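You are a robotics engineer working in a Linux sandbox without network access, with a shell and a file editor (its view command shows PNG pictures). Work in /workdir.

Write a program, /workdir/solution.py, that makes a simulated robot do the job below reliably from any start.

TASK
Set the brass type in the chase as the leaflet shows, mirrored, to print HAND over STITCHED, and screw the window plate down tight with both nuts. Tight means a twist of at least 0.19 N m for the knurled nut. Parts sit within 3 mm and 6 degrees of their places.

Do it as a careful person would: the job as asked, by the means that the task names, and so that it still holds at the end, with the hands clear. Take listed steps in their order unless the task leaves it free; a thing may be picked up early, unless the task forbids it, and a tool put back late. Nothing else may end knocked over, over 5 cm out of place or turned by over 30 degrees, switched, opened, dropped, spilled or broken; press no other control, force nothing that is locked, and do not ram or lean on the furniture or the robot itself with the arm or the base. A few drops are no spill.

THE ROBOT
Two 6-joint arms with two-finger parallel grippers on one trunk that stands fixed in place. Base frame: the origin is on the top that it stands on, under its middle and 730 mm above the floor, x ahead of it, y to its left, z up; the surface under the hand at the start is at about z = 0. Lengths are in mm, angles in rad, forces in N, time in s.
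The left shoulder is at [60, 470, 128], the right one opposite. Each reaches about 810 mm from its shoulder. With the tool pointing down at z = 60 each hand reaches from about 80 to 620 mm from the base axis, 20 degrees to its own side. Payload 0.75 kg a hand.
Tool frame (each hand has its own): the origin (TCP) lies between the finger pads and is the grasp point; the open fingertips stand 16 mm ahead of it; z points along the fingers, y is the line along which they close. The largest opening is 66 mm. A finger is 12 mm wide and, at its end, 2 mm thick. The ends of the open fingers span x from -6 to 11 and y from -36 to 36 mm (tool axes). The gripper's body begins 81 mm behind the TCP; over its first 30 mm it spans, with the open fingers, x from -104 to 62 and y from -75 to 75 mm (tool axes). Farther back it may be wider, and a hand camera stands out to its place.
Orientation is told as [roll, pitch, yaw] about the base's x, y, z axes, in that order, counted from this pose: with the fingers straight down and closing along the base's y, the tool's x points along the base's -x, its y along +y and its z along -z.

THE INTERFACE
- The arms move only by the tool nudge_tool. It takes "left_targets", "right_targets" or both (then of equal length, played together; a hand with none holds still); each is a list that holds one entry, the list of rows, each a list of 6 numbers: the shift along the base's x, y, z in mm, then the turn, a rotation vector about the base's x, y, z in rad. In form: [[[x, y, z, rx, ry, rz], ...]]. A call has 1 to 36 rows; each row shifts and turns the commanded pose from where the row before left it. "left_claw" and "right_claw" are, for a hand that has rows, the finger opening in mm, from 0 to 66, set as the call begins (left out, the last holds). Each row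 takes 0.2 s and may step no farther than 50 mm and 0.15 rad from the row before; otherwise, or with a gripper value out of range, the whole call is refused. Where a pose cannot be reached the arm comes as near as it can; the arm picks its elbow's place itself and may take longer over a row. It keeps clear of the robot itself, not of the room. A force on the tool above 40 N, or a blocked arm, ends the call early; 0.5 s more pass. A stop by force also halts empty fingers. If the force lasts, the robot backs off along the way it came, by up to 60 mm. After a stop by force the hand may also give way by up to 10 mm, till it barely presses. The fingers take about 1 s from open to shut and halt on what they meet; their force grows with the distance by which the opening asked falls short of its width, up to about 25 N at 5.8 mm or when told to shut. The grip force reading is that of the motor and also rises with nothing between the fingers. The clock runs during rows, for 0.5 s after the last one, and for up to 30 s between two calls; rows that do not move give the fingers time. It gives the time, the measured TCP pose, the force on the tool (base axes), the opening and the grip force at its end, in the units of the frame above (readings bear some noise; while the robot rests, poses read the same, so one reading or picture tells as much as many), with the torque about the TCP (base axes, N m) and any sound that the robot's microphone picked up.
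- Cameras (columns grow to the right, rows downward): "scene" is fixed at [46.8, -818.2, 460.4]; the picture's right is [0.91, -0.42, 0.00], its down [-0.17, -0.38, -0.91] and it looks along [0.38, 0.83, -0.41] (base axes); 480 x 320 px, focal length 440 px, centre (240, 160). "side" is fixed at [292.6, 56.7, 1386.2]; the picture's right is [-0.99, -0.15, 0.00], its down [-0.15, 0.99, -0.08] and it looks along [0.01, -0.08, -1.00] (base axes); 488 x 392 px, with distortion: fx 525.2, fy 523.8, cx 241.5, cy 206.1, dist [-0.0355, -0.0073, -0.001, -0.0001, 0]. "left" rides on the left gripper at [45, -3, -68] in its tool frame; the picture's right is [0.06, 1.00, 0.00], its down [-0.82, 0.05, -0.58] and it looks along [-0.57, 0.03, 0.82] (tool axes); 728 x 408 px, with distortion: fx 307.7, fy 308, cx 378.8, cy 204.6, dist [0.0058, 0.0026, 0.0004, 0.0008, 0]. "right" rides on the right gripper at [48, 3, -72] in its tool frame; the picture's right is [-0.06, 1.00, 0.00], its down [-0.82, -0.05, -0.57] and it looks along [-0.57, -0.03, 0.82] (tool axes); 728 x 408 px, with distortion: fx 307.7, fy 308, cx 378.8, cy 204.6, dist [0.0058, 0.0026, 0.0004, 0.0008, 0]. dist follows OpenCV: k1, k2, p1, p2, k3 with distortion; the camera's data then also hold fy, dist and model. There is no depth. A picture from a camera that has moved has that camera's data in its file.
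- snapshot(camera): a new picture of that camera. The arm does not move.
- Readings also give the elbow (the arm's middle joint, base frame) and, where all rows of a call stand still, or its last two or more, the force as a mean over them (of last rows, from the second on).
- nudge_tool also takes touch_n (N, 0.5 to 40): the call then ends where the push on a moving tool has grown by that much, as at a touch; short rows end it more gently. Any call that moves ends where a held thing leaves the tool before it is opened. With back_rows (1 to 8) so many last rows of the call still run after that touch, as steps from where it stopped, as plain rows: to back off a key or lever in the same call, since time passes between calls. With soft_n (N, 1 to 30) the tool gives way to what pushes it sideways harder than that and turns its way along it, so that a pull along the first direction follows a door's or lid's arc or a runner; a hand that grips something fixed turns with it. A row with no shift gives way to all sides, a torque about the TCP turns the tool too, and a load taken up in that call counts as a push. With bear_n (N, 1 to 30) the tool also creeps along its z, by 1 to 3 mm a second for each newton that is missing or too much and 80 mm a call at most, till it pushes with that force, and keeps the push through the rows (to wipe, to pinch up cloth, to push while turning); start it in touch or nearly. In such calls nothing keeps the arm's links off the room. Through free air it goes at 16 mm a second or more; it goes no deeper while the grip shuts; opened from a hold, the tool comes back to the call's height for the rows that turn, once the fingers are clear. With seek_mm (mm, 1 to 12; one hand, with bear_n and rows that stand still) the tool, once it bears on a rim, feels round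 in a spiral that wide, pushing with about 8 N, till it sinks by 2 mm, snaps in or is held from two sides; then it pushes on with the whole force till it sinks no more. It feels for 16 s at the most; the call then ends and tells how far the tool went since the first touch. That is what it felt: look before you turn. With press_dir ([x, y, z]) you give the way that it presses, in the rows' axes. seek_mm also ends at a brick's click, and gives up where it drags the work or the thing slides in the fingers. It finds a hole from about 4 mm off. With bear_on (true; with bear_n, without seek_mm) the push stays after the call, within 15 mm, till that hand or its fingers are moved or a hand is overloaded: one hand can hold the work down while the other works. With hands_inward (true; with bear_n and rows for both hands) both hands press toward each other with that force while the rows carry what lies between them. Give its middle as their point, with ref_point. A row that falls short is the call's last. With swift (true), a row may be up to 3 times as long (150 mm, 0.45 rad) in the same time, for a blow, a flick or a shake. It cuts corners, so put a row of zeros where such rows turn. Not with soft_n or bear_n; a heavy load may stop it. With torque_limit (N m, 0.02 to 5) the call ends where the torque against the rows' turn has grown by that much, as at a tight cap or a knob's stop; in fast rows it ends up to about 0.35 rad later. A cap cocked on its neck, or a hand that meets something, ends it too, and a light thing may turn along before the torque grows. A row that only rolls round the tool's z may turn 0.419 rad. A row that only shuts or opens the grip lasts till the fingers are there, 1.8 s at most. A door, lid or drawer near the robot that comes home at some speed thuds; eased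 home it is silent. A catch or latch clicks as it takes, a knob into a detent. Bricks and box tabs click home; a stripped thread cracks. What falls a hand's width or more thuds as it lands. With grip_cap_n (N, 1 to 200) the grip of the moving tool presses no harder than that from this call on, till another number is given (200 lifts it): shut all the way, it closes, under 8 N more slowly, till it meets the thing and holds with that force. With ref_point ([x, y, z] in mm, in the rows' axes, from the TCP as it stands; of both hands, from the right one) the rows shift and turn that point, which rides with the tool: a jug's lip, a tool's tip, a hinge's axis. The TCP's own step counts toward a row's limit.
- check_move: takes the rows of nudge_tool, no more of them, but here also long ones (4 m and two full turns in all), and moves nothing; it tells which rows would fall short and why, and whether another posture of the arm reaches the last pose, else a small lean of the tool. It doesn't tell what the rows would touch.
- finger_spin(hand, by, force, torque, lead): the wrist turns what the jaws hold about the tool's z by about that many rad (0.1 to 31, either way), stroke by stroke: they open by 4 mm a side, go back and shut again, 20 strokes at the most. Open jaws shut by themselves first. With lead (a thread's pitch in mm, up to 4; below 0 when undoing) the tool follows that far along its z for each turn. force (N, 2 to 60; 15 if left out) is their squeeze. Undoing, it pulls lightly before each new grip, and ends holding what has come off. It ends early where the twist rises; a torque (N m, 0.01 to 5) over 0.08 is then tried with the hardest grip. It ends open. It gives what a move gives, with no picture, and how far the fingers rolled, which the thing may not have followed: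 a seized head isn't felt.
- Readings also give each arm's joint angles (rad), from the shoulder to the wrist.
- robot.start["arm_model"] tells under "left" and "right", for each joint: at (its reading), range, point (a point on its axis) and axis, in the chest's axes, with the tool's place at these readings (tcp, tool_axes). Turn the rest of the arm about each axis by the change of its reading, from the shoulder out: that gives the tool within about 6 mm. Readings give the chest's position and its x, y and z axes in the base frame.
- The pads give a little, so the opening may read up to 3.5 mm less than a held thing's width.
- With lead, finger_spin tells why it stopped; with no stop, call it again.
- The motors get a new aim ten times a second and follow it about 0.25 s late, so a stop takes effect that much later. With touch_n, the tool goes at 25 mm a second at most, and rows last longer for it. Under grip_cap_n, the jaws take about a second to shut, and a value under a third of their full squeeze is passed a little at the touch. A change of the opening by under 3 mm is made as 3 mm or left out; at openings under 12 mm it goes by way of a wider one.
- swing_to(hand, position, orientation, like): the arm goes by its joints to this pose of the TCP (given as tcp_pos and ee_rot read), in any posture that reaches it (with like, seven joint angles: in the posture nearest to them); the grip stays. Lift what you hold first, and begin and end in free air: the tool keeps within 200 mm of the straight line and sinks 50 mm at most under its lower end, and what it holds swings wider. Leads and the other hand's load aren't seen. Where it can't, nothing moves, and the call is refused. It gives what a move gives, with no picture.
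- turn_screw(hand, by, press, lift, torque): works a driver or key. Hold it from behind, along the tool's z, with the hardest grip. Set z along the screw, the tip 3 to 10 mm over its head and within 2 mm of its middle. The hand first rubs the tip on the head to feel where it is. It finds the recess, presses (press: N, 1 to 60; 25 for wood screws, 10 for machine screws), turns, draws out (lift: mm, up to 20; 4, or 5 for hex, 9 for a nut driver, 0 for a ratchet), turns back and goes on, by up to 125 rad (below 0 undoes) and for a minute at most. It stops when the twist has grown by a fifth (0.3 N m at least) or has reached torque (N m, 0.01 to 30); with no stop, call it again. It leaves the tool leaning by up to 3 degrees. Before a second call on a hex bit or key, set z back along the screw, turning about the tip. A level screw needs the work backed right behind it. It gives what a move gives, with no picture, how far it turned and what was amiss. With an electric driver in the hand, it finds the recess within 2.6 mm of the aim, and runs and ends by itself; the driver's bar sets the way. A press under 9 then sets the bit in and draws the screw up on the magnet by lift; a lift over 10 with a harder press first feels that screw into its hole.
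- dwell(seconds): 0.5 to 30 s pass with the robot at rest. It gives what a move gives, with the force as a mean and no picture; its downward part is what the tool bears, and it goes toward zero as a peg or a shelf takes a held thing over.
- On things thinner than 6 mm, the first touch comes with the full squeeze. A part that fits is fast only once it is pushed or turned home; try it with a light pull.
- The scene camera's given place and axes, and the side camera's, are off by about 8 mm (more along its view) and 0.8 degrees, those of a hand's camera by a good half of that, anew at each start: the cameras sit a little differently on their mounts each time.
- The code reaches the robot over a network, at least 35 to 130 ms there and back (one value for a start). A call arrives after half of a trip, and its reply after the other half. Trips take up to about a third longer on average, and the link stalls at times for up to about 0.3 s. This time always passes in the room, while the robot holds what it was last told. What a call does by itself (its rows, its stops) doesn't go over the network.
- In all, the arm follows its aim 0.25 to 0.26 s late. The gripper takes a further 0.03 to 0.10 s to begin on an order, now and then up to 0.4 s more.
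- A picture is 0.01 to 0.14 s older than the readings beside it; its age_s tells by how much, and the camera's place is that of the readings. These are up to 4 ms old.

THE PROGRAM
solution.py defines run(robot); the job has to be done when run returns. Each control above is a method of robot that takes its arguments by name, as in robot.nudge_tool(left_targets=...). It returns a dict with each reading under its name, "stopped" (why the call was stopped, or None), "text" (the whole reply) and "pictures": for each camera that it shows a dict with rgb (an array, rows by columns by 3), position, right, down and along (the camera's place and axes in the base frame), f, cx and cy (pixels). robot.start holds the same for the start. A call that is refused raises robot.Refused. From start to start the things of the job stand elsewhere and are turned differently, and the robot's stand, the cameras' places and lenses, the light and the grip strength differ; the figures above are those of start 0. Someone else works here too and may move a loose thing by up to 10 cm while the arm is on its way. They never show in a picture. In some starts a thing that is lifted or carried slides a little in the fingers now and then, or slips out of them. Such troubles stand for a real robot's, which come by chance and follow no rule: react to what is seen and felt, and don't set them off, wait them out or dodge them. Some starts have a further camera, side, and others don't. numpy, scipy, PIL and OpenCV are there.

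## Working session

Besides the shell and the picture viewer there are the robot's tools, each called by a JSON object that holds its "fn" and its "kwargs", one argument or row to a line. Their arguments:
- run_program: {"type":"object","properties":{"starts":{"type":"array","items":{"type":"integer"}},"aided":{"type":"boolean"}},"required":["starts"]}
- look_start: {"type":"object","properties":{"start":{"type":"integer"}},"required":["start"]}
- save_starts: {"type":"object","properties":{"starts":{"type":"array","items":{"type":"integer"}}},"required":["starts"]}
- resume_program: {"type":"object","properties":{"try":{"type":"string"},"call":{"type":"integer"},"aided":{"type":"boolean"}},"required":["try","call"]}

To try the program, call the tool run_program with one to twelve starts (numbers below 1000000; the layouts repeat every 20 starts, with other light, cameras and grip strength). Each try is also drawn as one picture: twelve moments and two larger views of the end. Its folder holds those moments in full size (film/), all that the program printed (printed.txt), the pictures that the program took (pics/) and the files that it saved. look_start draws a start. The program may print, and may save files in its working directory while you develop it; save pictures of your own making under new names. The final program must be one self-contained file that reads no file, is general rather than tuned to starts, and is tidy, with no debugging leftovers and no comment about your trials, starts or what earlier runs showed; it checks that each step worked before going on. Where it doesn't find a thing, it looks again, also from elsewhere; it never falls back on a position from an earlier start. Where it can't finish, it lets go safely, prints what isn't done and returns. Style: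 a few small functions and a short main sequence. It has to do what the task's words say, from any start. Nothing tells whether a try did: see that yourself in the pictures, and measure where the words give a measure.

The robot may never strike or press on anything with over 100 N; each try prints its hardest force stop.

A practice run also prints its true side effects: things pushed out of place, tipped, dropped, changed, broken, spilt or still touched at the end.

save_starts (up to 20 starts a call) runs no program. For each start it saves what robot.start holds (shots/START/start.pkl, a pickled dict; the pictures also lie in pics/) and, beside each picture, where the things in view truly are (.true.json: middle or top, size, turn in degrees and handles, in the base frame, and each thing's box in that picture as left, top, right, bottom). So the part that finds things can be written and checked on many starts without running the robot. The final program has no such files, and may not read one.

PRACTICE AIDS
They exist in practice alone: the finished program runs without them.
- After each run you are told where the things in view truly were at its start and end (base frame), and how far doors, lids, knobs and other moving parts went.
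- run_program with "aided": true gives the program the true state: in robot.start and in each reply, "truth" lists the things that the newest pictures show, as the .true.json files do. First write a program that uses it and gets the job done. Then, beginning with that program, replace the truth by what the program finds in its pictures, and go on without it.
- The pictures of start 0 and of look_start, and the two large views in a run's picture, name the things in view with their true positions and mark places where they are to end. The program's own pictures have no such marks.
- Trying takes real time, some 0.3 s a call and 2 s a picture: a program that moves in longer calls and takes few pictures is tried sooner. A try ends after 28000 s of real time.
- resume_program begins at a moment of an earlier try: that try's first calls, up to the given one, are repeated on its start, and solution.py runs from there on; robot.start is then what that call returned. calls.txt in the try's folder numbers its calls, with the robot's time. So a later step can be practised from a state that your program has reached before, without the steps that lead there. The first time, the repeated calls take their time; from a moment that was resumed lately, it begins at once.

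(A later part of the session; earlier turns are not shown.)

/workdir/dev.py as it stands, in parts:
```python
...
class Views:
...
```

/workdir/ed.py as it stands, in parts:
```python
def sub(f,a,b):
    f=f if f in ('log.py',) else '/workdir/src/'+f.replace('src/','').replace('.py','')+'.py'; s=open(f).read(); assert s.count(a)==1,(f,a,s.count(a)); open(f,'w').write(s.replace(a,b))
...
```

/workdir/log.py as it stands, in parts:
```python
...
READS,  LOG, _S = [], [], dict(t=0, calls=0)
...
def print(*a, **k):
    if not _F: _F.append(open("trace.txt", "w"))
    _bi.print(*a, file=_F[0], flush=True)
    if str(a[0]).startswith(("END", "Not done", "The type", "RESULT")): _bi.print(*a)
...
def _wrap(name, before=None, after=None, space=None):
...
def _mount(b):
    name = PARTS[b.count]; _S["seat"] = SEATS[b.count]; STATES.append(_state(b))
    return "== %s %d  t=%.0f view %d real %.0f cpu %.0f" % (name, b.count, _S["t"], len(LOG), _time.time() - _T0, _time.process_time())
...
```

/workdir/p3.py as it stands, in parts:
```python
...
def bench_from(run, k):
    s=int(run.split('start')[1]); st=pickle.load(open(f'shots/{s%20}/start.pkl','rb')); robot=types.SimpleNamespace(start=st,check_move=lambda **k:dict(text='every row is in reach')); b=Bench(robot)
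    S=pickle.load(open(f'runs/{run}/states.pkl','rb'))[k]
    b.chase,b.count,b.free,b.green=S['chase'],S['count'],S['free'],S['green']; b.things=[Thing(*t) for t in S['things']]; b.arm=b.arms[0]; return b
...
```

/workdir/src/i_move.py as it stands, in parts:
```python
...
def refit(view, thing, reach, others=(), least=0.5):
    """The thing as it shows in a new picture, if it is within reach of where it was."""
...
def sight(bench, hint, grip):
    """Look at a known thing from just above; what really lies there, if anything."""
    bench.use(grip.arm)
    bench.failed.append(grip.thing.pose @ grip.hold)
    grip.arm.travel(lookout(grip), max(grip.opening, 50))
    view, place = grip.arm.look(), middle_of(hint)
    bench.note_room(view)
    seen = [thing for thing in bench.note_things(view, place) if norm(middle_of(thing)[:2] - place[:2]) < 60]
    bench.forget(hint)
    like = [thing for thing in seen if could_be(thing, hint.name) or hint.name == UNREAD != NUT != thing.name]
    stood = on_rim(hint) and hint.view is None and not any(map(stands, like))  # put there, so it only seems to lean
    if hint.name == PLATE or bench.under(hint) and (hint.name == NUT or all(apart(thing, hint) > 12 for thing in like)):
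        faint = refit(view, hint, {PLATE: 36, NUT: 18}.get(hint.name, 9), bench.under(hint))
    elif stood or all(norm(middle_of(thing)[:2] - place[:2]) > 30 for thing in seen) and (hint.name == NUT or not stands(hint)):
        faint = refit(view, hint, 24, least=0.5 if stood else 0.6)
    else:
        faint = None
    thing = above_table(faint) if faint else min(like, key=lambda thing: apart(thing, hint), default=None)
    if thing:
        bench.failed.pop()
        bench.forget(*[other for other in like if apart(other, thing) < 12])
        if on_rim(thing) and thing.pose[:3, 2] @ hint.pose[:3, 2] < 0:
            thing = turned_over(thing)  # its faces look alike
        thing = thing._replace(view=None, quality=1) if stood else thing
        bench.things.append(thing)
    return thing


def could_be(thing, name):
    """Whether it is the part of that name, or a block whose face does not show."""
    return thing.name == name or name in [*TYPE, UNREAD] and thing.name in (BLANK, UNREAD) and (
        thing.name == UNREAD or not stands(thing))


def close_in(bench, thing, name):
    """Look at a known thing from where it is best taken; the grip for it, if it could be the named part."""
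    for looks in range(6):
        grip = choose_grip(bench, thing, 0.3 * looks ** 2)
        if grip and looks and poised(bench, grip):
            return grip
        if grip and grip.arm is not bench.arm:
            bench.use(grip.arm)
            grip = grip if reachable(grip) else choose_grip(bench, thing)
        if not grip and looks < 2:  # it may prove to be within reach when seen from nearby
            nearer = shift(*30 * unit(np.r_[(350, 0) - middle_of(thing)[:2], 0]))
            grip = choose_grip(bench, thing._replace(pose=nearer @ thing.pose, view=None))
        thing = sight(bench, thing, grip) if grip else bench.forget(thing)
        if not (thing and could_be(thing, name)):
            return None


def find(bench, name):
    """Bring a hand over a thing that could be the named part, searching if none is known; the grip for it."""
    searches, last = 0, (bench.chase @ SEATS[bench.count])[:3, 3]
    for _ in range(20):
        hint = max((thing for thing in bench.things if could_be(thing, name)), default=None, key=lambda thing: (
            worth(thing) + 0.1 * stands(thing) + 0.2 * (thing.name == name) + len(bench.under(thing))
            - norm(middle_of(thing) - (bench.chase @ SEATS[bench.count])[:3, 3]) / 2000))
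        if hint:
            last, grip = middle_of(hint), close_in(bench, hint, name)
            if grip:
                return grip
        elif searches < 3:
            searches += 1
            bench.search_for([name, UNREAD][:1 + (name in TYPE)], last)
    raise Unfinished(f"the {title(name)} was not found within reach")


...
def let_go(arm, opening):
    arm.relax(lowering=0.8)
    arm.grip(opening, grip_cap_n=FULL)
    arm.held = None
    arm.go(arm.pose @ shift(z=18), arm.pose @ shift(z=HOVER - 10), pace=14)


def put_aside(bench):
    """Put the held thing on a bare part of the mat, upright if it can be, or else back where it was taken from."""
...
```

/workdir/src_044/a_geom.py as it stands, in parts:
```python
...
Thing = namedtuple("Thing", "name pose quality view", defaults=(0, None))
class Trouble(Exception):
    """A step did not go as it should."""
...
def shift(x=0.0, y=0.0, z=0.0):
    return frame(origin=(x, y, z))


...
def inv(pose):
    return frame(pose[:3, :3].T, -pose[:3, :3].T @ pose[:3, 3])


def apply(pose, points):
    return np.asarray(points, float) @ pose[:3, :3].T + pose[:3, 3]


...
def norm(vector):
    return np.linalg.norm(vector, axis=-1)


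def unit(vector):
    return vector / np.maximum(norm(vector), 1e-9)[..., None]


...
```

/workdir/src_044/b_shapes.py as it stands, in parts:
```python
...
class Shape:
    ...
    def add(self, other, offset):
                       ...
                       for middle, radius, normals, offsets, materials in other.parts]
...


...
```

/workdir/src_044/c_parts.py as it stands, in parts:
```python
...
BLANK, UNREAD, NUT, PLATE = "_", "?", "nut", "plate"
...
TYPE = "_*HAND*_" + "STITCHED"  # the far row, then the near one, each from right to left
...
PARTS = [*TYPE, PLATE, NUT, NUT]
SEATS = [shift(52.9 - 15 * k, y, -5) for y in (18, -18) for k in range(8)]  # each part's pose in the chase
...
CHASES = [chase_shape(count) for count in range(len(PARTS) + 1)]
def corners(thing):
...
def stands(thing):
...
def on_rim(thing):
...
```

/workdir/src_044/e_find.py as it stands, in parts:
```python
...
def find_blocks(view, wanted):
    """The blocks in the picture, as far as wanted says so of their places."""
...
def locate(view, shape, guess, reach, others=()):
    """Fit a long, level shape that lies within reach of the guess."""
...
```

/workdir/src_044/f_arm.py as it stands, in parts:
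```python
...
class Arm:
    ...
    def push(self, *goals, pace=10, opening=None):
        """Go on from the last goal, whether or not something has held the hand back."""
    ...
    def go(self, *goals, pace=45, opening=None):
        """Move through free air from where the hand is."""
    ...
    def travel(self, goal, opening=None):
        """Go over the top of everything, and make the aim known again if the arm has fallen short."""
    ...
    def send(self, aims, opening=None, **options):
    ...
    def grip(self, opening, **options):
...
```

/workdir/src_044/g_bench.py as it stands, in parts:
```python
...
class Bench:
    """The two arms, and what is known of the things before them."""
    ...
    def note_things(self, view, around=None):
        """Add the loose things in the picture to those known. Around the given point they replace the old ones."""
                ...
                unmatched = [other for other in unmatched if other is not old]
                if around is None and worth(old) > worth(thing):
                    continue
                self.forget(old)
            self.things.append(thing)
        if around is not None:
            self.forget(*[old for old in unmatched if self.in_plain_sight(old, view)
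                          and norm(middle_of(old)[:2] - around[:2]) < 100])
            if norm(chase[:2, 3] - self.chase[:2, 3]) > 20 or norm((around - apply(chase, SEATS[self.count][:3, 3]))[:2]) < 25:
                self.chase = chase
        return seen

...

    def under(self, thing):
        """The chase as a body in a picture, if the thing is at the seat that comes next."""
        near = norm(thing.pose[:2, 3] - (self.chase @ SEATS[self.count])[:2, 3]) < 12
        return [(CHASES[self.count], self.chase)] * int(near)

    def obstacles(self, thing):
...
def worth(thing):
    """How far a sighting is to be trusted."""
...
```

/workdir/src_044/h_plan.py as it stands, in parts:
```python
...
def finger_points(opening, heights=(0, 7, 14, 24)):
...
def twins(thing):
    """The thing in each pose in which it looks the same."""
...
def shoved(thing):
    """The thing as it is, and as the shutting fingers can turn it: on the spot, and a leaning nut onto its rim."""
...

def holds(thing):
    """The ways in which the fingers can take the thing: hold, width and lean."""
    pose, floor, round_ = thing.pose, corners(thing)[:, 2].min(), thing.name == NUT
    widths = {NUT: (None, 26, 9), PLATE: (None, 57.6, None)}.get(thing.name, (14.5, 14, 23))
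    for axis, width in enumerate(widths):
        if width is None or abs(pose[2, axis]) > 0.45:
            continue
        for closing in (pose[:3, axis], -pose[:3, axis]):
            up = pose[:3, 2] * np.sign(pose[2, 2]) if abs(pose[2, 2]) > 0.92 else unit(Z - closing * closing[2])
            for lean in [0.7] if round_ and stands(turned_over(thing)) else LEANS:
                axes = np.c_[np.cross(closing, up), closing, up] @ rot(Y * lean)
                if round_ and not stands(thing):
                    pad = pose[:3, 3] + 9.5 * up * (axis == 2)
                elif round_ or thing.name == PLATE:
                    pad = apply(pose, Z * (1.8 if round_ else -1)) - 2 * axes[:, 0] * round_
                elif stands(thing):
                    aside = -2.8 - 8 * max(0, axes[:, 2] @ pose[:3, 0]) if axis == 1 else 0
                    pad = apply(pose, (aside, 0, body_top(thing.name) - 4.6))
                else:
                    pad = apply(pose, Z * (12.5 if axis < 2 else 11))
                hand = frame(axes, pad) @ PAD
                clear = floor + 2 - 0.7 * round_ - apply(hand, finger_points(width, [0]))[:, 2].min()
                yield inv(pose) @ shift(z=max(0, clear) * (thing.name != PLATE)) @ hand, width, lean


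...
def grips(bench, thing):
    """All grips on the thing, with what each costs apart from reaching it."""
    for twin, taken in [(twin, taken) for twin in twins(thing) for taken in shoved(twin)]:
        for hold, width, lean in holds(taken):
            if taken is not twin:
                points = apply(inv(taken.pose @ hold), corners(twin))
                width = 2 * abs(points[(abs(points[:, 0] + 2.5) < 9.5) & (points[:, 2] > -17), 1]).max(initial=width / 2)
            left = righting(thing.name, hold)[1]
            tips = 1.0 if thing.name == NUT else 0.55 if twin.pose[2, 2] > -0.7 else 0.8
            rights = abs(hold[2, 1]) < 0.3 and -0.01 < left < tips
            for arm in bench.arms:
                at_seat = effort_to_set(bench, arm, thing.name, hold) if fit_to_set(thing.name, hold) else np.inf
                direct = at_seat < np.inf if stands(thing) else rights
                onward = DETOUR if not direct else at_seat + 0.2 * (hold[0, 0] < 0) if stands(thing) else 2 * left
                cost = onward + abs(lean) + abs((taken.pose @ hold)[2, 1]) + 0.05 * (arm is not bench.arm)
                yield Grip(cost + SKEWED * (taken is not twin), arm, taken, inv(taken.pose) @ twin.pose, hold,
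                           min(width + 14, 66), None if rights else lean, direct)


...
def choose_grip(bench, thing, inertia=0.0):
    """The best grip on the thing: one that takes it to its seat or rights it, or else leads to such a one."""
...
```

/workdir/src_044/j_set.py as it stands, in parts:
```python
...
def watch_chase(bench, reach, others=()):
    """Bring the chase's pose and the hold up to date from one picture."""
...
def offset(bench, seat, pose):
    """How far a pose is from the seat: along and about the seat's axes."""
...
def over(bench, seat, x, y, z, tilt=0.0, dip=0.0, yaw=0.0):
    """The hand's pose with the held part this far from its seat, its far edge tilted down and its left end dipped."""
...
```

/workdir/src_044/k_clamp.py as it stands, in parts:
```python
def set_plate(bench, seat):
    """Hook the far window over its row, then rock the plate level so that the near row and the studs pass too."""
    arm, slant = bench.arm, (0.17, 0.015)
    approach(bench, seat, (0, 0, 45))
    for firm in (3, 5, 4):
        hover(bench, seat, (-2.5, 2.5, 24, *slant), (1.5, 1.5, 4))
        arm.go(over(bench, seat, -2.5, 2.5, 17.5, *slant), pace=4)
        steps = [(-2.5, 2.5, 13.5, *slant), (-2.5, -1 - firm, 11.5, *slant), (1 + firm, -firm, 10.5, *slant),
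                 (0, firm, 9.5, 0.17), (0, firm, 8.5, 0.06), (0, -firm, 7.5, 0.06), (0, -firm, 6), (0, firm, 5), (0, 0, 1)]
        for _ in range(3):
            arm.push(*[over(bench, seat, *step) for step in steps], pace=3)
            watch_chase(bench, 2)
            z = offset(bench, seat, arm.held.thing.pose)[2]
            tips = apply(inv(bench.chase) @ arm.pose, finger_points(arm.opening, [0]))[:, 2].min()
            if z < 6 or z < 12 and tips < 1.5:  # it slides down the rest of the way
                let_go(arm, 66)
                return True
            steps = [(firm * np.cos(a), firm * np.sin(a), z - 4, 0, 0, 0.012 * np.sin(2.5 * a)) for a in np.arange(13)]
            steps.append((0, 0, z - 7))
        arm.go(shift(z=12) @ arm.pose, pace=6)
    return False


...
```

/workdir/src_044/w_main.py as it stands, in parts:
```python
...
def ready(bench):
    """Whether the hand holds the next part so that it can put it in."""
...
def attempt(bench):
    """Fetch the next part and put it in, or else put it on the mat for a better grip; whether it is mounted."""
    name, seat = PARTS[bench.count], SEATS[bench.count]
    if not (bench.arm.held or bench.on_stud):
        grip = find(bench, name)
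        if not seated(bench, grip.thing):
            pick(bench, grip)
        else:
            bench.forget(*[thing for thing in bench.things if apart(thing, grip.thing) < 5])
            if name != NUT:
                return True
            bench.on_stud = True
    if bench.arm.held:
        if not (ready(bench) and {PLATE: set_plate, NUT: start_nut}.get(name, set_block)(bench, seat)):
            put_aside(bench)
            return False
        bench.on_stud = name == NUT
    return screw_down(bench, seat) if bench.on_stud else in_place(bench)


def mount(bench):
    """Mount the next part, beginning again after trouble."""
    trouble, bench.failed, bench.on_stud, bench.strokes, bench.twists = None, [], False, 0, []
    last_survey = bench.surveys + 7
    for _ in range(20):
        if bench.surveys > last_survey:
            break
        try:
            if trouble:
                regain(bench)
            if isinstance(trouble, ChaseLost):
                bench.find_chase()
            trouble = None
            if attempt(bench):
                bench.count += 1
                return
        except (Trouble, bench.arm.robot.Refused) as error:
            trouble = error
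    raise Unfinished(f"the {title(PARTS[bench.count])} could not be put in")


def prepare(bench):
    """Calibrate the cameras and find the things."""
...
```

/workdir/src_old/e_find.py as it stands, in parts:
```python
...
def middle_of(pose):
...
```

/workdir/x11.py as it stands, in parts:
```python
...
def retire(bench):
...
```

View /workdir/view/a.png

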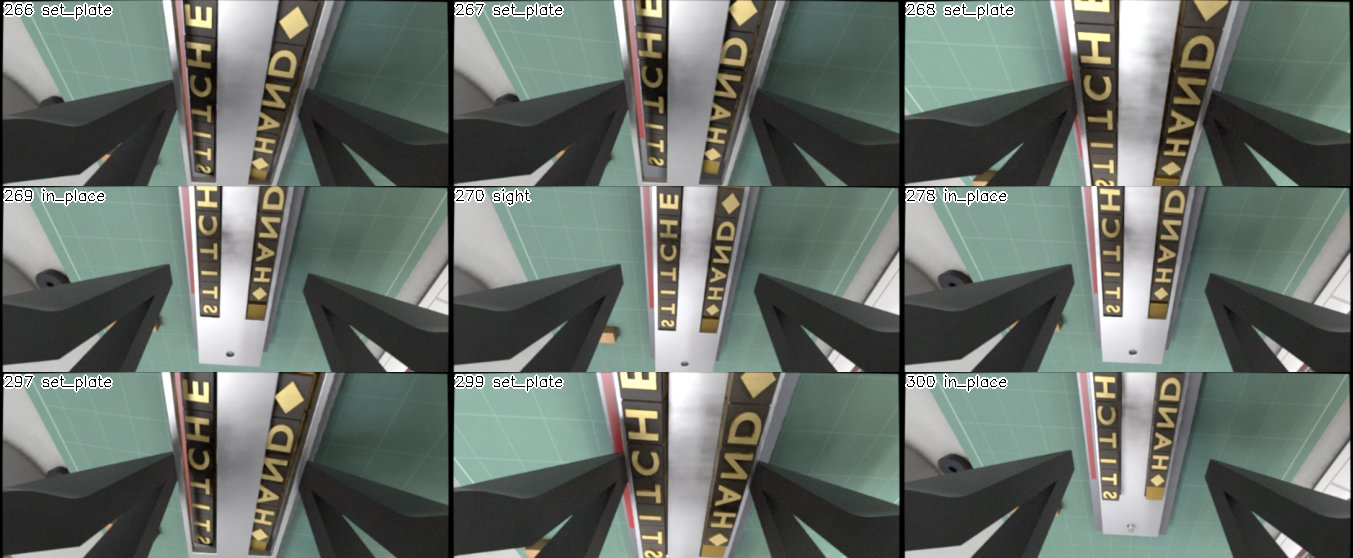

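```bash
cd /workdir && ./py - <<'E'
from dev import *
# 1. things believed to lie on the chase at the start of each part, in all logged tries
for d in sorted(glob.glob('runs/03[35]_*')+glob.glob('runs/04[45]_*')):
    S=pickle.load(open(d+'/states.pkl','rb')); out=[]
    for s in S:
        if s['chase'] is None: continue
        for t in s['things']:
            t=Thing(*t); p=apply(inv(s['chase']),middle_of(t))
            if (abs(p[:2])<(112,34)).all(): out.append('%d:%s%s%.2f'%(s['count'],t.name,p.round().astype(int),t.quality))
    if out: print(d[5:],out[:3],len(out))
# 2. refits of the blank in the slot, with and without the chase as a body
V=Views('045_start52')
for first,rest in ((73,range(74,80)),(105,range(106,112))):
  for mode in (0,1,2):
    v=V[first]; ch=locate(v,CHASES[3],V.L[first]['chase'],33)[0]
    t=[t for t in find_blocks(v,lambda p: norm(apply(inv(ch),p)[:2]-(5,18))<14)]
    t=max(t,key=lambda t:t.quality); txt=''
    for i in rest:
        v=V[i]; now=locate(v,CHASES[3],ch,8)[0]
        if mode==2: ch=now
        s=refit(v,t,9 if i==first+1 else 4.5,[(CHASES[3],ch)]*(mode>0))
        if s: t=s
        m=inv(now)@t.pose; up=np.degrees(np.arccos(abs(m[2,:3]).max()))
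        txt+=' | %s %.0f° low %.0f q%.2f'%(apply(inv(now),middle_of(t)).round().astype(int),up,apply(inv(now),corners(t))[:,2].min(),s.quality if s else 0)
    print(mode,txt)
E
cat src/e_find.py
```

```text
033_start12 ['7:?[ 77   2 -22]0.73', '8:?[ 77   2 -21]0.73', '9:?[ 78   3 -20]0.73'] 13
033_start14 ['0:nut[-94 -32 -14]0.81', '1:nut[-88 -29 -30]0.81', '2:nut[-87 -30 -31]0.81'] 16
033_start16 ['15:N[-33   1  -1]0.68', '16:N[-34  -1   0]0.68', '17:N[-42   2  -6]0.68'] 5
035_start14 ['0:nut[-93 -32 -14]0.82', '1:nut[-88 -28 -31]0.82', '2:nut[-88 -29 -31]0.82'] 13
035_start18 ['6:nut[108  29 -23]0.85', '8:nut[108  28 -22]0.85', '11:nut[109  31 -22]0.85'] 9
035_start32 ['4:?[ 75   5 -23]0.75', '5:?[ 70   7 -24]0.75', '6:?[ 70   6 -25]0.75'] 8
044_start48 ['8:_[ 76  18 -30]0.70', '9:_[ 75  19 -26]0.70', '10:_[ 75  18 -27]0.70'] 11
045_start52 ['1:_[45 15 -6]0.00', '2:_[45 15 -6]0.00', '3:_[46 16 -6]0.00'] 4
045_start53 ['12:?[88  5  3]0.70', '13:?[87  4  4]0.70', '14:?[85  6  9]0.70'] 5
045_start54 ['0:nut[-99 -31 -16]0.85', '2:nut[-87 -29 -31]0.85', '5:nut[-90 -30 -32]0.85'] 12
045_start56 ['9:?[ 41  -1 -18]0.76', '10:?[ 40   0 -18]0.76', '11:?[43  6 -4]0.76'] 4
045_start60 ['0:nut[106 -32 -15]0.84', '1:nut[101 -34 -18]0.84', '3:nut[110 -32 -19]0.84'] 4
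045_start62 ['7:_[59 14 -7]0.71', '8:_[63 14 -9]0.71', '9:_[62 14 -6]0.71'] 12
0  | [-2 16  2] 15° low -8 q0.92 | [-1 17  3] 17° low -7 q0.93 | [ 0 18  3] 22° low -8 q0.93 | [ 0 17  3] 21° low -8 q0.98 | [ 0 18  2] 21° low -8 q0.96 | [ 0 18  2] 21° low -9 q0.93
1  | [-2 16  2] 13° low -7 q0.94 | [-1 17  3] 15° low -7 q0.96 | [ 0 17  3] 18° low -8 q0.97 | [ 0 17  3] 19° low -7 q0.98 | [ 0 17  2] 20° low -8 q0.99 | [ 1 18  2] 23° low -9 q0.92
2  | [-2 16  2] 14° low -7 q0.89 | [-1 17  3] 17° low -7 q0.96 | [ 0 17  3] 19° low -8 q0.97 | [-1 17  3] 19° low -8 q0.99 | [ 0 17  2] 20° low -8 q0.99 | [ 1 18  2] 23° low -9 q0.96
0  | [ 2 16  2] 15° low -7 q0.74 | [ 2 17  3] 17° low -6 q0.71 | [ 2 17  3] 18° low -7 q0.68 | [ 2 17  3] 16° low -6 q0.70 | [ 2 17  3] 18° low -6 q0.70 | [ 2 17  3] 18° low -6 q0.69
1  | [ 2 16  2] 13° low -7 q0.83 | [ 2 17  3] 17° low -6 q0.87 | [ 2 17  3] 18° low -6 q0.82 | [ 2 17  3] 16° low -6 q0.86 | [ 2 17  3] 18° low -6 q0.87 | [ 2 17  3] 18° low -6 q0.83
2  | [ 2 16  2] 13° low -7 q0.87 | [ 2 17  3] 17° low -6 q0.93 | [ 2 17  3] 18° low -6 q0.90 | [ 2 17  3] 16° low -6 q0.92 | [ 2 17  3] 18° low -6 q0.94 | [ 2 17  3] 17° low -6 q0.93


# ---------------------------------------------------------------- finding things

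LOOSE = np.array([10, 10, 10, 0.05, 0.05, 0.15])


def find_mount(view, opening):
    """The camera's true pose in the hand's frame, from the fingers in its picture, and how well they fit."""
    shape = finger_shape(opening)
    local, normals, _ = expected_edges(view, shape, view.hand, [])
    shifts = grid(np.arange(-16, 17.0), np.arange(-12, 13.0), np.arange(-21, 22, 1.5))
    pixels = view.project(apply(view.hand, local + shifts[:, None]))
    light = cv2.GaussianBlur(np.log(view.rgb.mean(2) + 10), (0, 0), 1.5)
    score = np.minimum(sample(light, pixels + 3 * normals) - sample(light, pixels - 3 * normals), 0.5).mean(1)
    guess = view.hand @ shift(*shifts[score.argmax()])
    hand, share, _ = fit(view, shape, guess, [5, 5, 5, 0.003, 0.003, 0.003], spans=(6, 4, 2, 2))
    return inv(hand) @ view.pose, share


def resting_faces():
    """Each way that a block can rest: its name, the outline of the bright face on top, and its pose under that."""
    faces = [(name, rings, shift(z=-FACE)) for name, rings in GLYPHS.items() if rings]
    faces.append((BLANK, [BODY], shift(z=-body_top(BLANK))))
    for name in (UNREAD, BLANK):
        top = body_top(name)
        half = np.array([[0, 9.8], [5.2, 9.8], [5.2, 6.95], [top, 6.95]]) - (10, 0)
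        faces.append((name, [np.vstack([half * (1, -1), half[::-1]])], shift(-10, 0, -7.35) @ turn(Y * PI / 2)))
        droop = turn(X * (PI / 2 + np.arctan(2.9 / (top - 5.2))))
        faces.append((name, [box(-7.35, 7.35, -top / 2, top / 2)], droop @ shift(0, -7.5, -top / 2)))
    return faces + [(UNREAD, [FOOT], turn(X * PI))]


def face_templates():
    """Small pictures, a pixel to the millimetre, of each face at each turn, and the area in which each counts."""
    poses, pictures, areas = [], [], []
    for name, rings, pose in resting_faces():
        for angle in np.arange(36) * PI / 18:
            corners = [((ring @ rot(Z * angle)[:2, :2].T + 15) * 4 * 16 + 24).round().astype(np.int32) for ring in rings]
            face = cv2.fillPoly(np.zeros((124, 124), np.uint8), corners, 255, cv2.LINE_8, 4)
            area = cv2.dilate(face, cv2.getStructuringElement(cv2.MORPH_ELLIPSE, (23, 23)))
            poses.append((name, turn(Z * angle) @ pose))
            pictures.append(cv2.resize(cv2.GaussianBlur(face, (0, 0), 1.5), (31, 31), interpolation=cv2.INTER_AREA))
            areas.append(cv2.resize(area, (31, 31), interpolation=cv2.INTER_AREA) > 127)
    pictures, areas = (np.reshape(a, (len(poses), -1)).astype(np.float32) for a in (pictures, areas))
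    pictures -= (pictures * areas).sum(1, keepdims=True) / areas.sum(1, keepdims=True)
    return poses, unit(pictures * areas), areas


FACE_POSES, FACE_PICTURES, FACE_AREAS = face_templates()


def brass_spots(view):
    """The picture's brightness in brass, and the middles of the bright patches."""
    red, blue = view.rgb[..., 0], view.rgb[..., 2]
    brass = np.maximum(red - blue, 0) * red / 150
    peaks = cv2.dilate(brass, np.ones((17, 17), np.uint8))
    bright = (brass > 0.55 * peaks) & (peaks > 25) & (blue < 0.85 * red) & (view.hidden == 0)
    _, _, stats, middles = cv2.connectedComponentsWithStats(bright.astype(np.uint8))
    ground = view.on_level(middles, 30)
    distance = norm(ground - view.eye)
    slant = (ground - view.eye) @ view.pose[:3, 2] / distance
    area = stats[:, 4] * distance ** 3 * slant ** 3 / view.focal.prod() / (view.eye[2] - 30)
    keep = (area > 15) & (area < 750) & (distance < max(1.7 * (view.eye[2] - 30), 220))
    return brass, middles[keep][np.argsort(-area[keep])]


def block_guesses(view, brass, spot):
    """Names and poses of the blocks whose top face looks most like the patch, best first."""
    offsets, guesses = grid(np.arange(-3, 4.0), np.arange(-3, 4.0))[:, ::-1], []
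    for level in (17, 30, 43):
        middle = view.on_level(spot, level)
        patch = sample(brass, view.project(middle + grid(np.arange(-18, 19), np.arange(-18, 19), [0])[:, [1, 0, 2]]))
        windows = np.lib.stride_tricks.sliding_window_view(np.sqrt(patch + 5).reshape(37, 37), (31, 31)).reshape(49, -1)
        spread = windows ** 2 @ FACE_AREAS.T - (windows @ FACE_AREAS.T) ** 2 / FACE_AREAS.sum(1)
        match = windows @ FACE_PICTURES.T / np.sqrt(np.maximum(spread, 1))
        for k in np.argsort(-match.max(0))[:24]:
            name, pose = FACE_POSES[k]
            guesses.append((match[:, k].max(), name, shift(*middle + np.r_[offsets[match[:, k].argmax()], 0]) @ pose))
    guesses.sort(key=lambda guess: -guess[0])
    chosen = []
    for match, name, pose in guesses:
        if match > max(0.6, guesses[0][0] - 0.15) and not any(name == n and alike(name, pose, p) for _, n, p in chosen):
            chosen.append((match, name, pose))
    return chosen[:5]


def alike(name, a, b):
    """Whether a block is turned about the same way in both poses."""
    along_row = a[:3, 0] @ b[:3, 0]
    return a[:3, 2] @ b[:3, 2] > 0.8 and (abs(along_row) if name in HALF_WAY_ROUND else along_row) > 0.8


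def find_blocks(view, wanted):
    """The blocks in the picture, as far as wanted says so of their places."""
    brass, spots = brass_spots(view)
    found = []
    for spot in spots:
        known = cast(view.eye, view.rays([spot]), [(SHAPES[thing.name], thing.pose) for thing in found])[1][0]
        if known == GROUND and wanted(view.on_level(spot, 30)):
            results = []
            for match, name, guess in block_guesses(view, brass, spot):
                pose, share, count = fit(view, SHAPES[name], guess, LOOSE)
                if share > 0.55 and count > 40:
                    results.append(Thing(name, pose, (share + match) / 2, view))
            found += sorted(results, key=lambda thing: -thing.quality)[:1]
    return [way_round(view, thing) if thing.name == "S" else thing for thing in found]


def way_round(view, thing):
    """An S is not quite the same upside down: the way round in which its outline fits more evenly."""
    def misfit(guess):
        pose = fit(view, FACE_OF_S, guess, [3, 3, 3, .02, .02, .1], spans=(2, 2, 2))[0]
        local, normals, channel = expected_edges(view, FACE_OF_S, pose, [])
        if not len(local):
            return 1
        offset = find_edges(view, view.project(apply(pose, local)), normals, channel, 2)[0]
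        return np.minimum((offset - np.median(offset)) ** 2, 1).mean()

    return thing._replace(pose=min(thing.pose, thing.pose @ turn(Z * PI), key=misfit))


def dark_spots(view):
    """The picture's brightness as it sets a nut off from the mat, where it is grey, and the small black patches."""
    scale, spots = view.focal[0] / (view.eye[2] - 10), []
    light = cv2.GaussianBlur(-view.rgb @ CHANNELS[DARK].astype(np.float32), (0, 0), 1)
    around = cv2.morphologyEx(light, cv2.MORPH_CLOSE, np.ones((int(45 * scale),) * 2, np.uint8))
    red, green, blue = cv2.split(cv2.GaussianBlur(view.rgb, (0, 0), 1))
    grey = (red < 1.2 * blue + 4) & ((green < 1.15 * red + 3) | (light < 0.33 * around))
    grey = np.float32(grey & (around > 20) & (view.hidden == 0))
    for level in (0.68, 0.45, 0.3):
        black = grey * (light < level * around)
        density = cv2.GaussianBlur(black, (0, 0), 7 * scale)
        peaks = (density > 0.22) & (density == cv2.dilate(density, np.ones((int(25 * scale),) * 2, np.uint8)))
        spots += [spot for spot in cv2.connectedComponentsWithStats(peaks.astype(np.uint8))[3][1:]
                  if view.shows(spot + circle(11 * scale)).all() and sample(black, spot + circle(24 * scale)).mean() < 0.35
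                  and all(norm(spot - other) > 1.5 * scale for other in spots)]
    return light, grey, np.reshape(spots, (-1, 2))


def find_nuts(view, wanted):
    """The nuts in the picture, flat, leaning or on edge: grey within their outline, and darker all round than beyond."""
    light, grey, spots = dark_spots(view)
    results, found, even = [], [], copy.copy(view)
    even.rgb = 70 * np.log1p(view.rgb / 15)  # shadows weigh less
    for middle in filter(wanted, view.on_level(spots, 15)):
        for yaw, tilt in [(0, 0), *grid(np.arange(6) * PI / 3, [0.8]), *grid(np.arange(6) * PI / 6, [PI / 2])]:
            guess = upright(*middle, yaw) @ turn(Y * tilt)
            pose, share, _ = fit(even, SHAPES[NUT], guess, [10, 10, 10, .2, .2, .2], spans=(5, 3, 2))
            if share > 0.5 and -40 < pose[2, 3] < 70:
                nut = Thing(NUT, pose @ turn(X * PI * (pose[2, 2] < 0)), 0, view)
                ring = outline(view.silhouette(nut), 0, 1.0)
                ring, step = ring[:, :2], ring[:, 3:5] @ [[0, 2], [-2, 0]] * view.focal[0] / norm(middle - view.eye)
                inside, outside = sample(light, ring + step), sample(light, ring - step)
                contrast = ((outside > 1.25 * inside) & view.shows(ring)).mean()
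                dark = np.percentile(inside, 30) < min(0.6 * np.median(outside), 36)
                if dark and sample(grey, ring + 1.5 * step).mean() > 0.75:
                    results.append(nut._replace(quality=(share + 2 * contrast) / 3 + 0.03 * stands(nut)))
    for nut in sorted(results, key=lambda nut: -nut.quality):
        if nut.quality > 0.8 and all(apart(nut, other) > 20 for other in found):
            found.append(nut)
    return found


def find_flat(views, shape):
    """The chase or the plate, by its outline against the mat: its pose and how well it fits."""
    spots = grid(np.arange(-140, 141, 2), np.arange(-140, 141, 2), [-5000])
    solid = np.float32(cast(Z * 5000, unit(spots), [(shape, np.eye(4))])[1] != GROUND).reshape(141, 141)
    rim = cv2.dilate(solid, np.ones((11, 11), np.uint8)) - solid
    pattern = rim / rim.sum() - solid / solid.sum()
    turned = {angle: cv2.warpAffine(pattern, cv2.getRotationMatrix2D((70, 70), np.degrees(angle), 1), (141, 141))
              for angle in np.arange(45) * PI / 45}
    table, guesses = grid(np.arange(-40, 700, 2), np.arange(-500, 500, 2), [30]).reshape(370, 500, 3), []
    for view in views:
        mat = view.mat(table).astype(np.float32)
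        for angle, pattern in turned.items():
            _, score, _, (column, row) = cv2.minMaxLoc(cv2.matchTemplate(mat, pattern, cv2.TM_CCORR))
            guesses.append((score, view, upright(*table[row + 70, column + 70], angle)))
    guesses.sort(key=lambda guess: -guess[0])
    results = [locate(view, shape, guess @ turn(Z * half), 12) for _, view, guess in guesses[:4] for half in (0, PI)]
    return max(results, key=lambda result: result[1] * result[2])[:2]


def locate(view, shape, guess, reach, others=()):
    """Fit a long, level shape that lies within reach of the guess."""
    spread, step = [reach] * 3 + [.01 + reach / 500] * 3, min(3, reach / 4)
    if reach <= 2:
        return fit(view, shape, guess, spread, others, (3, 2, 2))
    guesses = search(view, shape, guess, (reach, reach, min(reach, 12)), step, np.r_[-1, 0, 1] * step / 70, others)
    results = [fit(view, shape, guess, spread, others, (6, 4, 3)) for guess in guesses[:1 + 3 * (reach > 12)]]
    return fit(view, shape, max(results, key=lambda result: result[1] * result[2])[0], spread, others, (3, 2, 2))
```

```bash
cd /workdir && cat > /tmp/e.py <<'E'
from ed import *
sub('g_bench','''    def under(self, thing):
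        """The chase as a body in a picture, if the thing is at the seat that comes next."""
        near = norm(thing.pose[:2, 3] - (self.chase @ SEATS[self.count])[:2, 3]) < 12
        return [(CHASES[self.count], self.chase)] * int(near)
''','''    def covers(self, point):
        return bool((abs(apply(inv(self.chase), point)[:2]) < (114, 36)).all())

    def under(self, thing):
        """The chase as a body in a picture, if the thing lies on it."""
        return [(CHASES[self.count], self.chase)] * self.covers(middle_of(thing))

    def at_seat(self, thing):
        return norm(thing.pose[:2, 3] - (self.chase @ SEATS[self.count])[:2, 3]) < 12

    def in_the_way(self, thing):
        """Whether it surely is a loose block on the chase."""
        return thing.name not in (NUT, PLATE) and thing.quality > 0.8 and self.covers(middle_of(thing))

    def doubt_type(self):
        """Plan to look whether the last block still stands, and whether anything lies where the next is to go."""
        if self.count < len(TYPE):
            self.things.append(Thing(UNREAD, self.chase @ SEATS[self.count] @ shift(-15)))
            if self.count:
                self.count -= 1
                self.things.append(Thing(PARTS[self.count], self.chase @ SEATS[self.count]))
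''')
sub('g_bench','''            if norm(chase[:2, 3] - self.chase[:2, 3]) > 20 or norm((around - apply(chase, SEATS[self.count][:3, 3]))[:2]) < 25:
''','''            if norm(chase[:2, 3] - self.chase[:2, 3]) > 20 or any(map(self.covers, [around, *map(middle_of, seen)])):
''')
sub('h_plan','''def holds(thing):
    """The ways in which the fingers can take the thing: hold, width and lean."""
    pose, floor, round_ = thing.pose, corners(thing)[:, 2].min(), thing.name == NUT
''','''def holds(thing, sunk):
    """The ways in which the fingers can take the thing, which may lie sunk in a slot: hold, width and lean."""
    pose, floor, round_ = thing.pose, corners(thing)[:, 2].min() + 6 * sunk, thing.name == NUT
''')
sub('h_plan','''        if width is None or abs(pose[2, axis]) > 0.45:
            continue
        for closing in (pose[:3, axis], -pose[:3, axis]):
''','''        if width is None or abs(pose[2, axis]) > 0.45 + 0.15 * sunk:
            continue
        across = unit(pose[:3, axis] * (1, 1, 0)) if sunk and abs(pose[2, 2]) <= 0.92 else pose[:3, axis]
        for closing in (across, -across):
''')
sub('h_plan','''    for twin, taken in [(twin, taken) for twin in twins(thing) for taken in shoved(twin)]:
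        for hold, width, lean in holds(taken):
''','''    sunk = thing.name not in (NUT, PLATE) and bench.covers(middle_of(thing))
    for twin, taken in [(twin, taken) for twin in twins(thing) for taken in shoved(twin)]:
        for hold, width, lean in holds(taken, sunk):
''')
sub('i_move','''    if hint.name == PLATE or bench.under(hint) and (''','''    if hint.name == PLATE or bench.at_seat(hint) and (''')
sub('i_move','''        if on_rim(thing) and thing.pose[:3, 2] @ hint.pose[:3, 2] < 0:
''','''        if thing.name == NUT and thing.pose[:3, 2] @ hint.pose[:3, 2] < (0 if on_rim(thing) else -0.8):
''')
sub('i_move','''        if not (thing and could_be(thing, name)):
            return None
''','''        if not (thing and (could_be(thing, name) or bench.in_the_way(thing))):
            return None


def urgency(bench, thing, name):
    """What is at the next seat, in the way or lost comes first, then what is surest and nearest."""
    first = 2 * bench.at_seat(thing) + bench.in_the_way(thing) + 1.5 * (not thing.quality)
    distance = norm(middle_of(thing) - (bench.chase @ SEATS[bench.count])[:3, 3])
    return first + worth(thing) + 0.1 * stands(thing) + 0.2 * (thing.name == name) - distance / 2000
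''')
sub('i_move','''    """Look at a known thing from where it is best taken; the grip for it, if it could be the named part."""''','''    """Look at a known thing from where it is best taken; the grip for it, if it is to be taken."""''')
sub('i_move','''    """Bring a hand over a thing that could be the named part, searching if none is known; the grip for it."""''','''    """Bring a hand over what is in the way or could be the named part, searching if none is known; the grip for it."""''')
sub('i_move','''        hint = max((thing for thing in bench.things if could_be(thing, name)), default=None, key=lambda thing: (
            worth(thing) + 0.1 * stands(thing) + 0.2 * (thing.name == name) + len(bench.under(thing))
            - norm(middle_of(thing) - (bench.chase @ SEATS[bench.count])[:3, 3]) / 2000))
''','''        hints = [thing for thing in bench.things if could_be(thing, name) or bench.in_the_way(thing)]
        hint = max(hints, default=None, key=lambda thing: urgency(bench, thing, name))
''')
sub('i_move','''        arm.held = None
    opening = None if arm.held''','''        arm.held = None
        if norm(below - bench.chase[:3, 3]) < 200:
            bench.doubt_type()
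    opening = None if arm.held''')
sub('w_main','''        if not (ready(bench) and {PLATE: set_plate, NUT: start_nut}.get(name, set_block)(bench, seat)):
            put_aside(bench)
            return False
''','''        tried = ready(bench)
        if not (tried and {PLATE: set_plate, NUT: start_nut}.get(name, set_block)(bench, seat)):
            put_aside(bench)
            if tried or bench.troubles:
                bench.doubt_type()
            return False
''')
sub('w_main','''    last_survey = bench.surveys + 7
    for _ in range(20):
''','''    goal, last_survey = bench.count + 1, bench.surveys + 7
    for _ in range(25):
''')
sub('w_main','''            if attempt(bench):
                bench.count += 1
                return
''','''            if attempt(bench):
                bench.count += 1
            if bench.count == goal:
                return
''')
sub('k_clamp','''        for _ in range(3):
            arm.push(*[over(bench, seat, *step) for step in steps], pace=3)
            watch_chase(bench, 2)
            z = offset(bench, seat, arm.held.thing.pose)[2]
            tips = apply(inv(bench.chase) @ arm.pose, finger_points(arm.opening, [0]))[:, 2].min()
            if z < 6 or z < 12 and tips < 1.5:  # it slides down the rest of the way
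                let_go(arm, 66)
                return True
            steps = [(firm * np.cos(a), firm * np.sin(a), z - 4, 0, 0, 0.012 * np.sin(2.5 * a)) for a in np.arange(13)]
            steps.append((0, 0, z - 7))
''','''        for again in range(3):
            arm.push(*[over(bench, seat, *step) for step in steps], pace=3)
            watch_chase(bench, 2)
            z, _, dip = offset(bench, seat, arm.held.thing.pose)[2:5]
            tips = apply(inv(bench.chase) @ arm.pose, finger_points(arm.opening, [0]))[:, 2].min()
            if (z < 6 or z < 12 and tips < 1.5) and (again or abs(dip) < 0.055):  # it slides down the rest of the way
                let_go(arm, 66)
                return True
            low = z - np.clip(tips - 1, -1, 4)
            steps = [(firm * np.cos(a), firm * np.sin(a), low, 0, 0, 0.012 * np.sin(2.5 * a)) for a in np.arange(13)]
            steps.append((0, 0, low - 3))
''')
E
./py /tmp/e.py; grep -n "under(" src/*.py; grep -n "holds(\|def stands\|def on_rim" -A2 src/c_parts.py src/d_view.py | head; grep -n "def stands\|def on_rim\|^Thing" -A2 src/*.py
sed -i 's/_S\["seat"\]/SEATS[min(b.count, 18)]/g; s/name = PARTS\[b.count\]; SEATS\[min(b.count, 18)\] = SEATS\[b.count\];/name = PARTS[b.count];/' log.py; grep -n "SEATS" log.py | cut -c1-120
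cat >> log.py <<'E'
_wrap("doubt_type", None, lambda r, b: "   DOUBT count %d" % b.count, Bench)
_wrap("attempt", None, lambda r, b: "   VERIFIED %d" % b.count if r and not _sys._getframe(2).f_locals["goal"] == b.count + 1 else None)
E
cat > x12.py <<'E'
CAP = 2300
_approach, _dropped = approach, set()
def approach(bench, seat, place):
    arm = bench.arm
    if "rng" not in _S:
        _S["rng"] = np.random.default_rng(int(abs(bench.chase[0, 3]) * 1000) % 100000); _S["from"] = (0, 3, 7, 7)[_S["rng"].integers(4)]
    rng = _S["rng"]
    if _S["from"] <= bench.count < 16 and bench.count not in _dropped:
        _dropped.add(bench.count)
        mode = rng.integers(3)
        p = (rng.uniform(-40, 20), rng.uniform(-22, 22), rng.uniform(55, 70)) if mode == 0 else (rng.uniform(-15, 0), rng.uniform(-8, 8), 46 if mode == 1 else 30)
        way = unit(np.r_[(over(bench, seat, *p)[:2, 3] - arm.pose[:2, 3]), 0])
        arm.travel(shift(*-12 * way * (mode == 0)) @ over(bench, seat, *p[:2], max(p[2], 46), 0.12))
        arm.go(shift(*-12 * way * (mode == 0)) @ over(bench, seat, *p, 0.12))
        print("   DROP %d mode %d at %s" % (bench.count, mode, np.round(p)))
        try:
            arm.send([shift(*25 * k * way * (mode == 0)) @ arm.aim for k in (1, 2)], 20)
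            arm.grip(0)
        except Trouble: arm.grip(0)
        raise Trouble("dropped")
    _approach(bench, seat, place)
def main(robot):
    bench = Bench(robot)
    try:
        prepare(bench)
        while bench.count < 16: mount(bench)
    except Unfinished as e: print("END", e, bench.count)
    finally:
        print("RESULT count", bench.count, "drops", len(_dropped))
        retire(bench)
E
./build.sh log.py x12.py; ./py - <<'E'
from p3 import *
b=bench_from('045_start52',3); V=Views('045_start52')
for i in (72,73,80,84,98,105):
    v=V[i]; b.chase=V.L[i]['chase']; b.things=[]; seen=b.note_things(v,apply(b.chase,(5,18,0)))
    t=[t for t in seen if b.in_the_way(t)]
    if not t: print(i,'none',[(s.name,s.quality) for s in seen]); continue
    t0=time.time(); g=choose_grip(b,t[0]); h=inv(b.chase)@g.thing.pose@g.hold
    print(i,t[0].name,apply(inv(b.chase),middle_of(t[0])),g.arm.hand,'cost %.1f'%g.cost,g.direct,g.opening,'y',h[:3,1],'z',h[:3,2],'tips %.1f'%apply(h,finger_points(g.opening,[0]))[:,2].min(),'%.1fs'%(time.time()-t0))
E
```

```text
src/g_bench.py:143:    def under(self, thing):
src/h_plan.py:187:    floor = bench.chase[2, 3] - 15 if bench.under(thing) else corners(thing)[:, 2].min()
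src/i_move.py:39:        faint = refit(view, hint, {PLATE: 36, NUT: 18}.get(hint.name, 9), bench.under(hint))
src/i_move.py:110:        seen = refit(arm.look(), thing._replace(pose=thing.pose @ grip.skew), reach, bench.under(thing))
src/w_main.py:20:    pose, share, _ = fit(view, SHAPES[thing.name], thing.pose, [2, 2, 2, .02, .02, .04], bench.under(thing))
src/c_parts.py:119:def stands(thing):
src/c_parts.py-120-    return thing.pose[2, 2] > 0.92
src/c_parts.py-121-
--
src/c_parts.py:123:def on_rim(thing):
src/c_parts.py-124-    return thing.name == NUT and abs(thing.pose[2, 2]) < 0.3
src/c_parts.py-125-
src/a_geom.py:11:Thing = namedtuple("Thing", "name pose quality view", defaults=(0, None))
src/a_geom.py-12-
src/a_geom.py-13-
--
src/c_parts.py:119:def stands(thing):
src/c_parts.py-120-    return thing.pose[2, 2] > 0.92
src/c_parts.py-121-
--
src/c_parts.py:123:def on_rim(thing):
src/c_parts.py-124-    return thing.name == NUT and abs(thing.pose[2, 2]) < 0.3
src/c_parts.py-125-
72:_wrap("watch_chase", None, lambda r, b, reach, o=(): "    v%d %s q %.2f %.2f/%d C %s F %s" % (len(LOG) - 1, b.arm.hel
73:_wrap("in_place", None, lambda r, b: "   IN PLACE %s %s q %.2f/%d" % (r, d6(b.chase @ SEATS[min(b.count, 18)], _S["fi
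1913 solution.py
72 _ [-4.96 15.87  0.08] right cost 6.1 True 28 y [ 0.03 -1.   -0.01] z [-0.48 -0.02  0.88] tips 0.6 0.6s
73 _ [-1.44 15.76 -0.48] right cost 7.7 True 28 y [-0.05 -1.   -0.05] z [-0.54 -0.02  0.84] tips -1.9 0.7s
80 _ [-1.83 17.12  3.4 ] right cost 3.9 True 23 y [-0.05 -1.   -0.05] z [-0.53 -0.01  0.85] tips 1.8 0.7s
84 _ [-2.04 15.73  4.52] right cost 1.9 True 28 y [-0.06 -1.   -0.05] z [-0.54 -0.01  0.84] tips 3.8 0.7s
98 none [('_', np.float64(0.7650789195491421)), ('_', np.float64(0.7188857283241066))]
105 _ [ 2.26 15.85  2.93] right cost 3.2 True 28 y [ 0.09 -1.   -0.02] z [-0.48 -0.06  0.88] tips 2.0 0.6s
```

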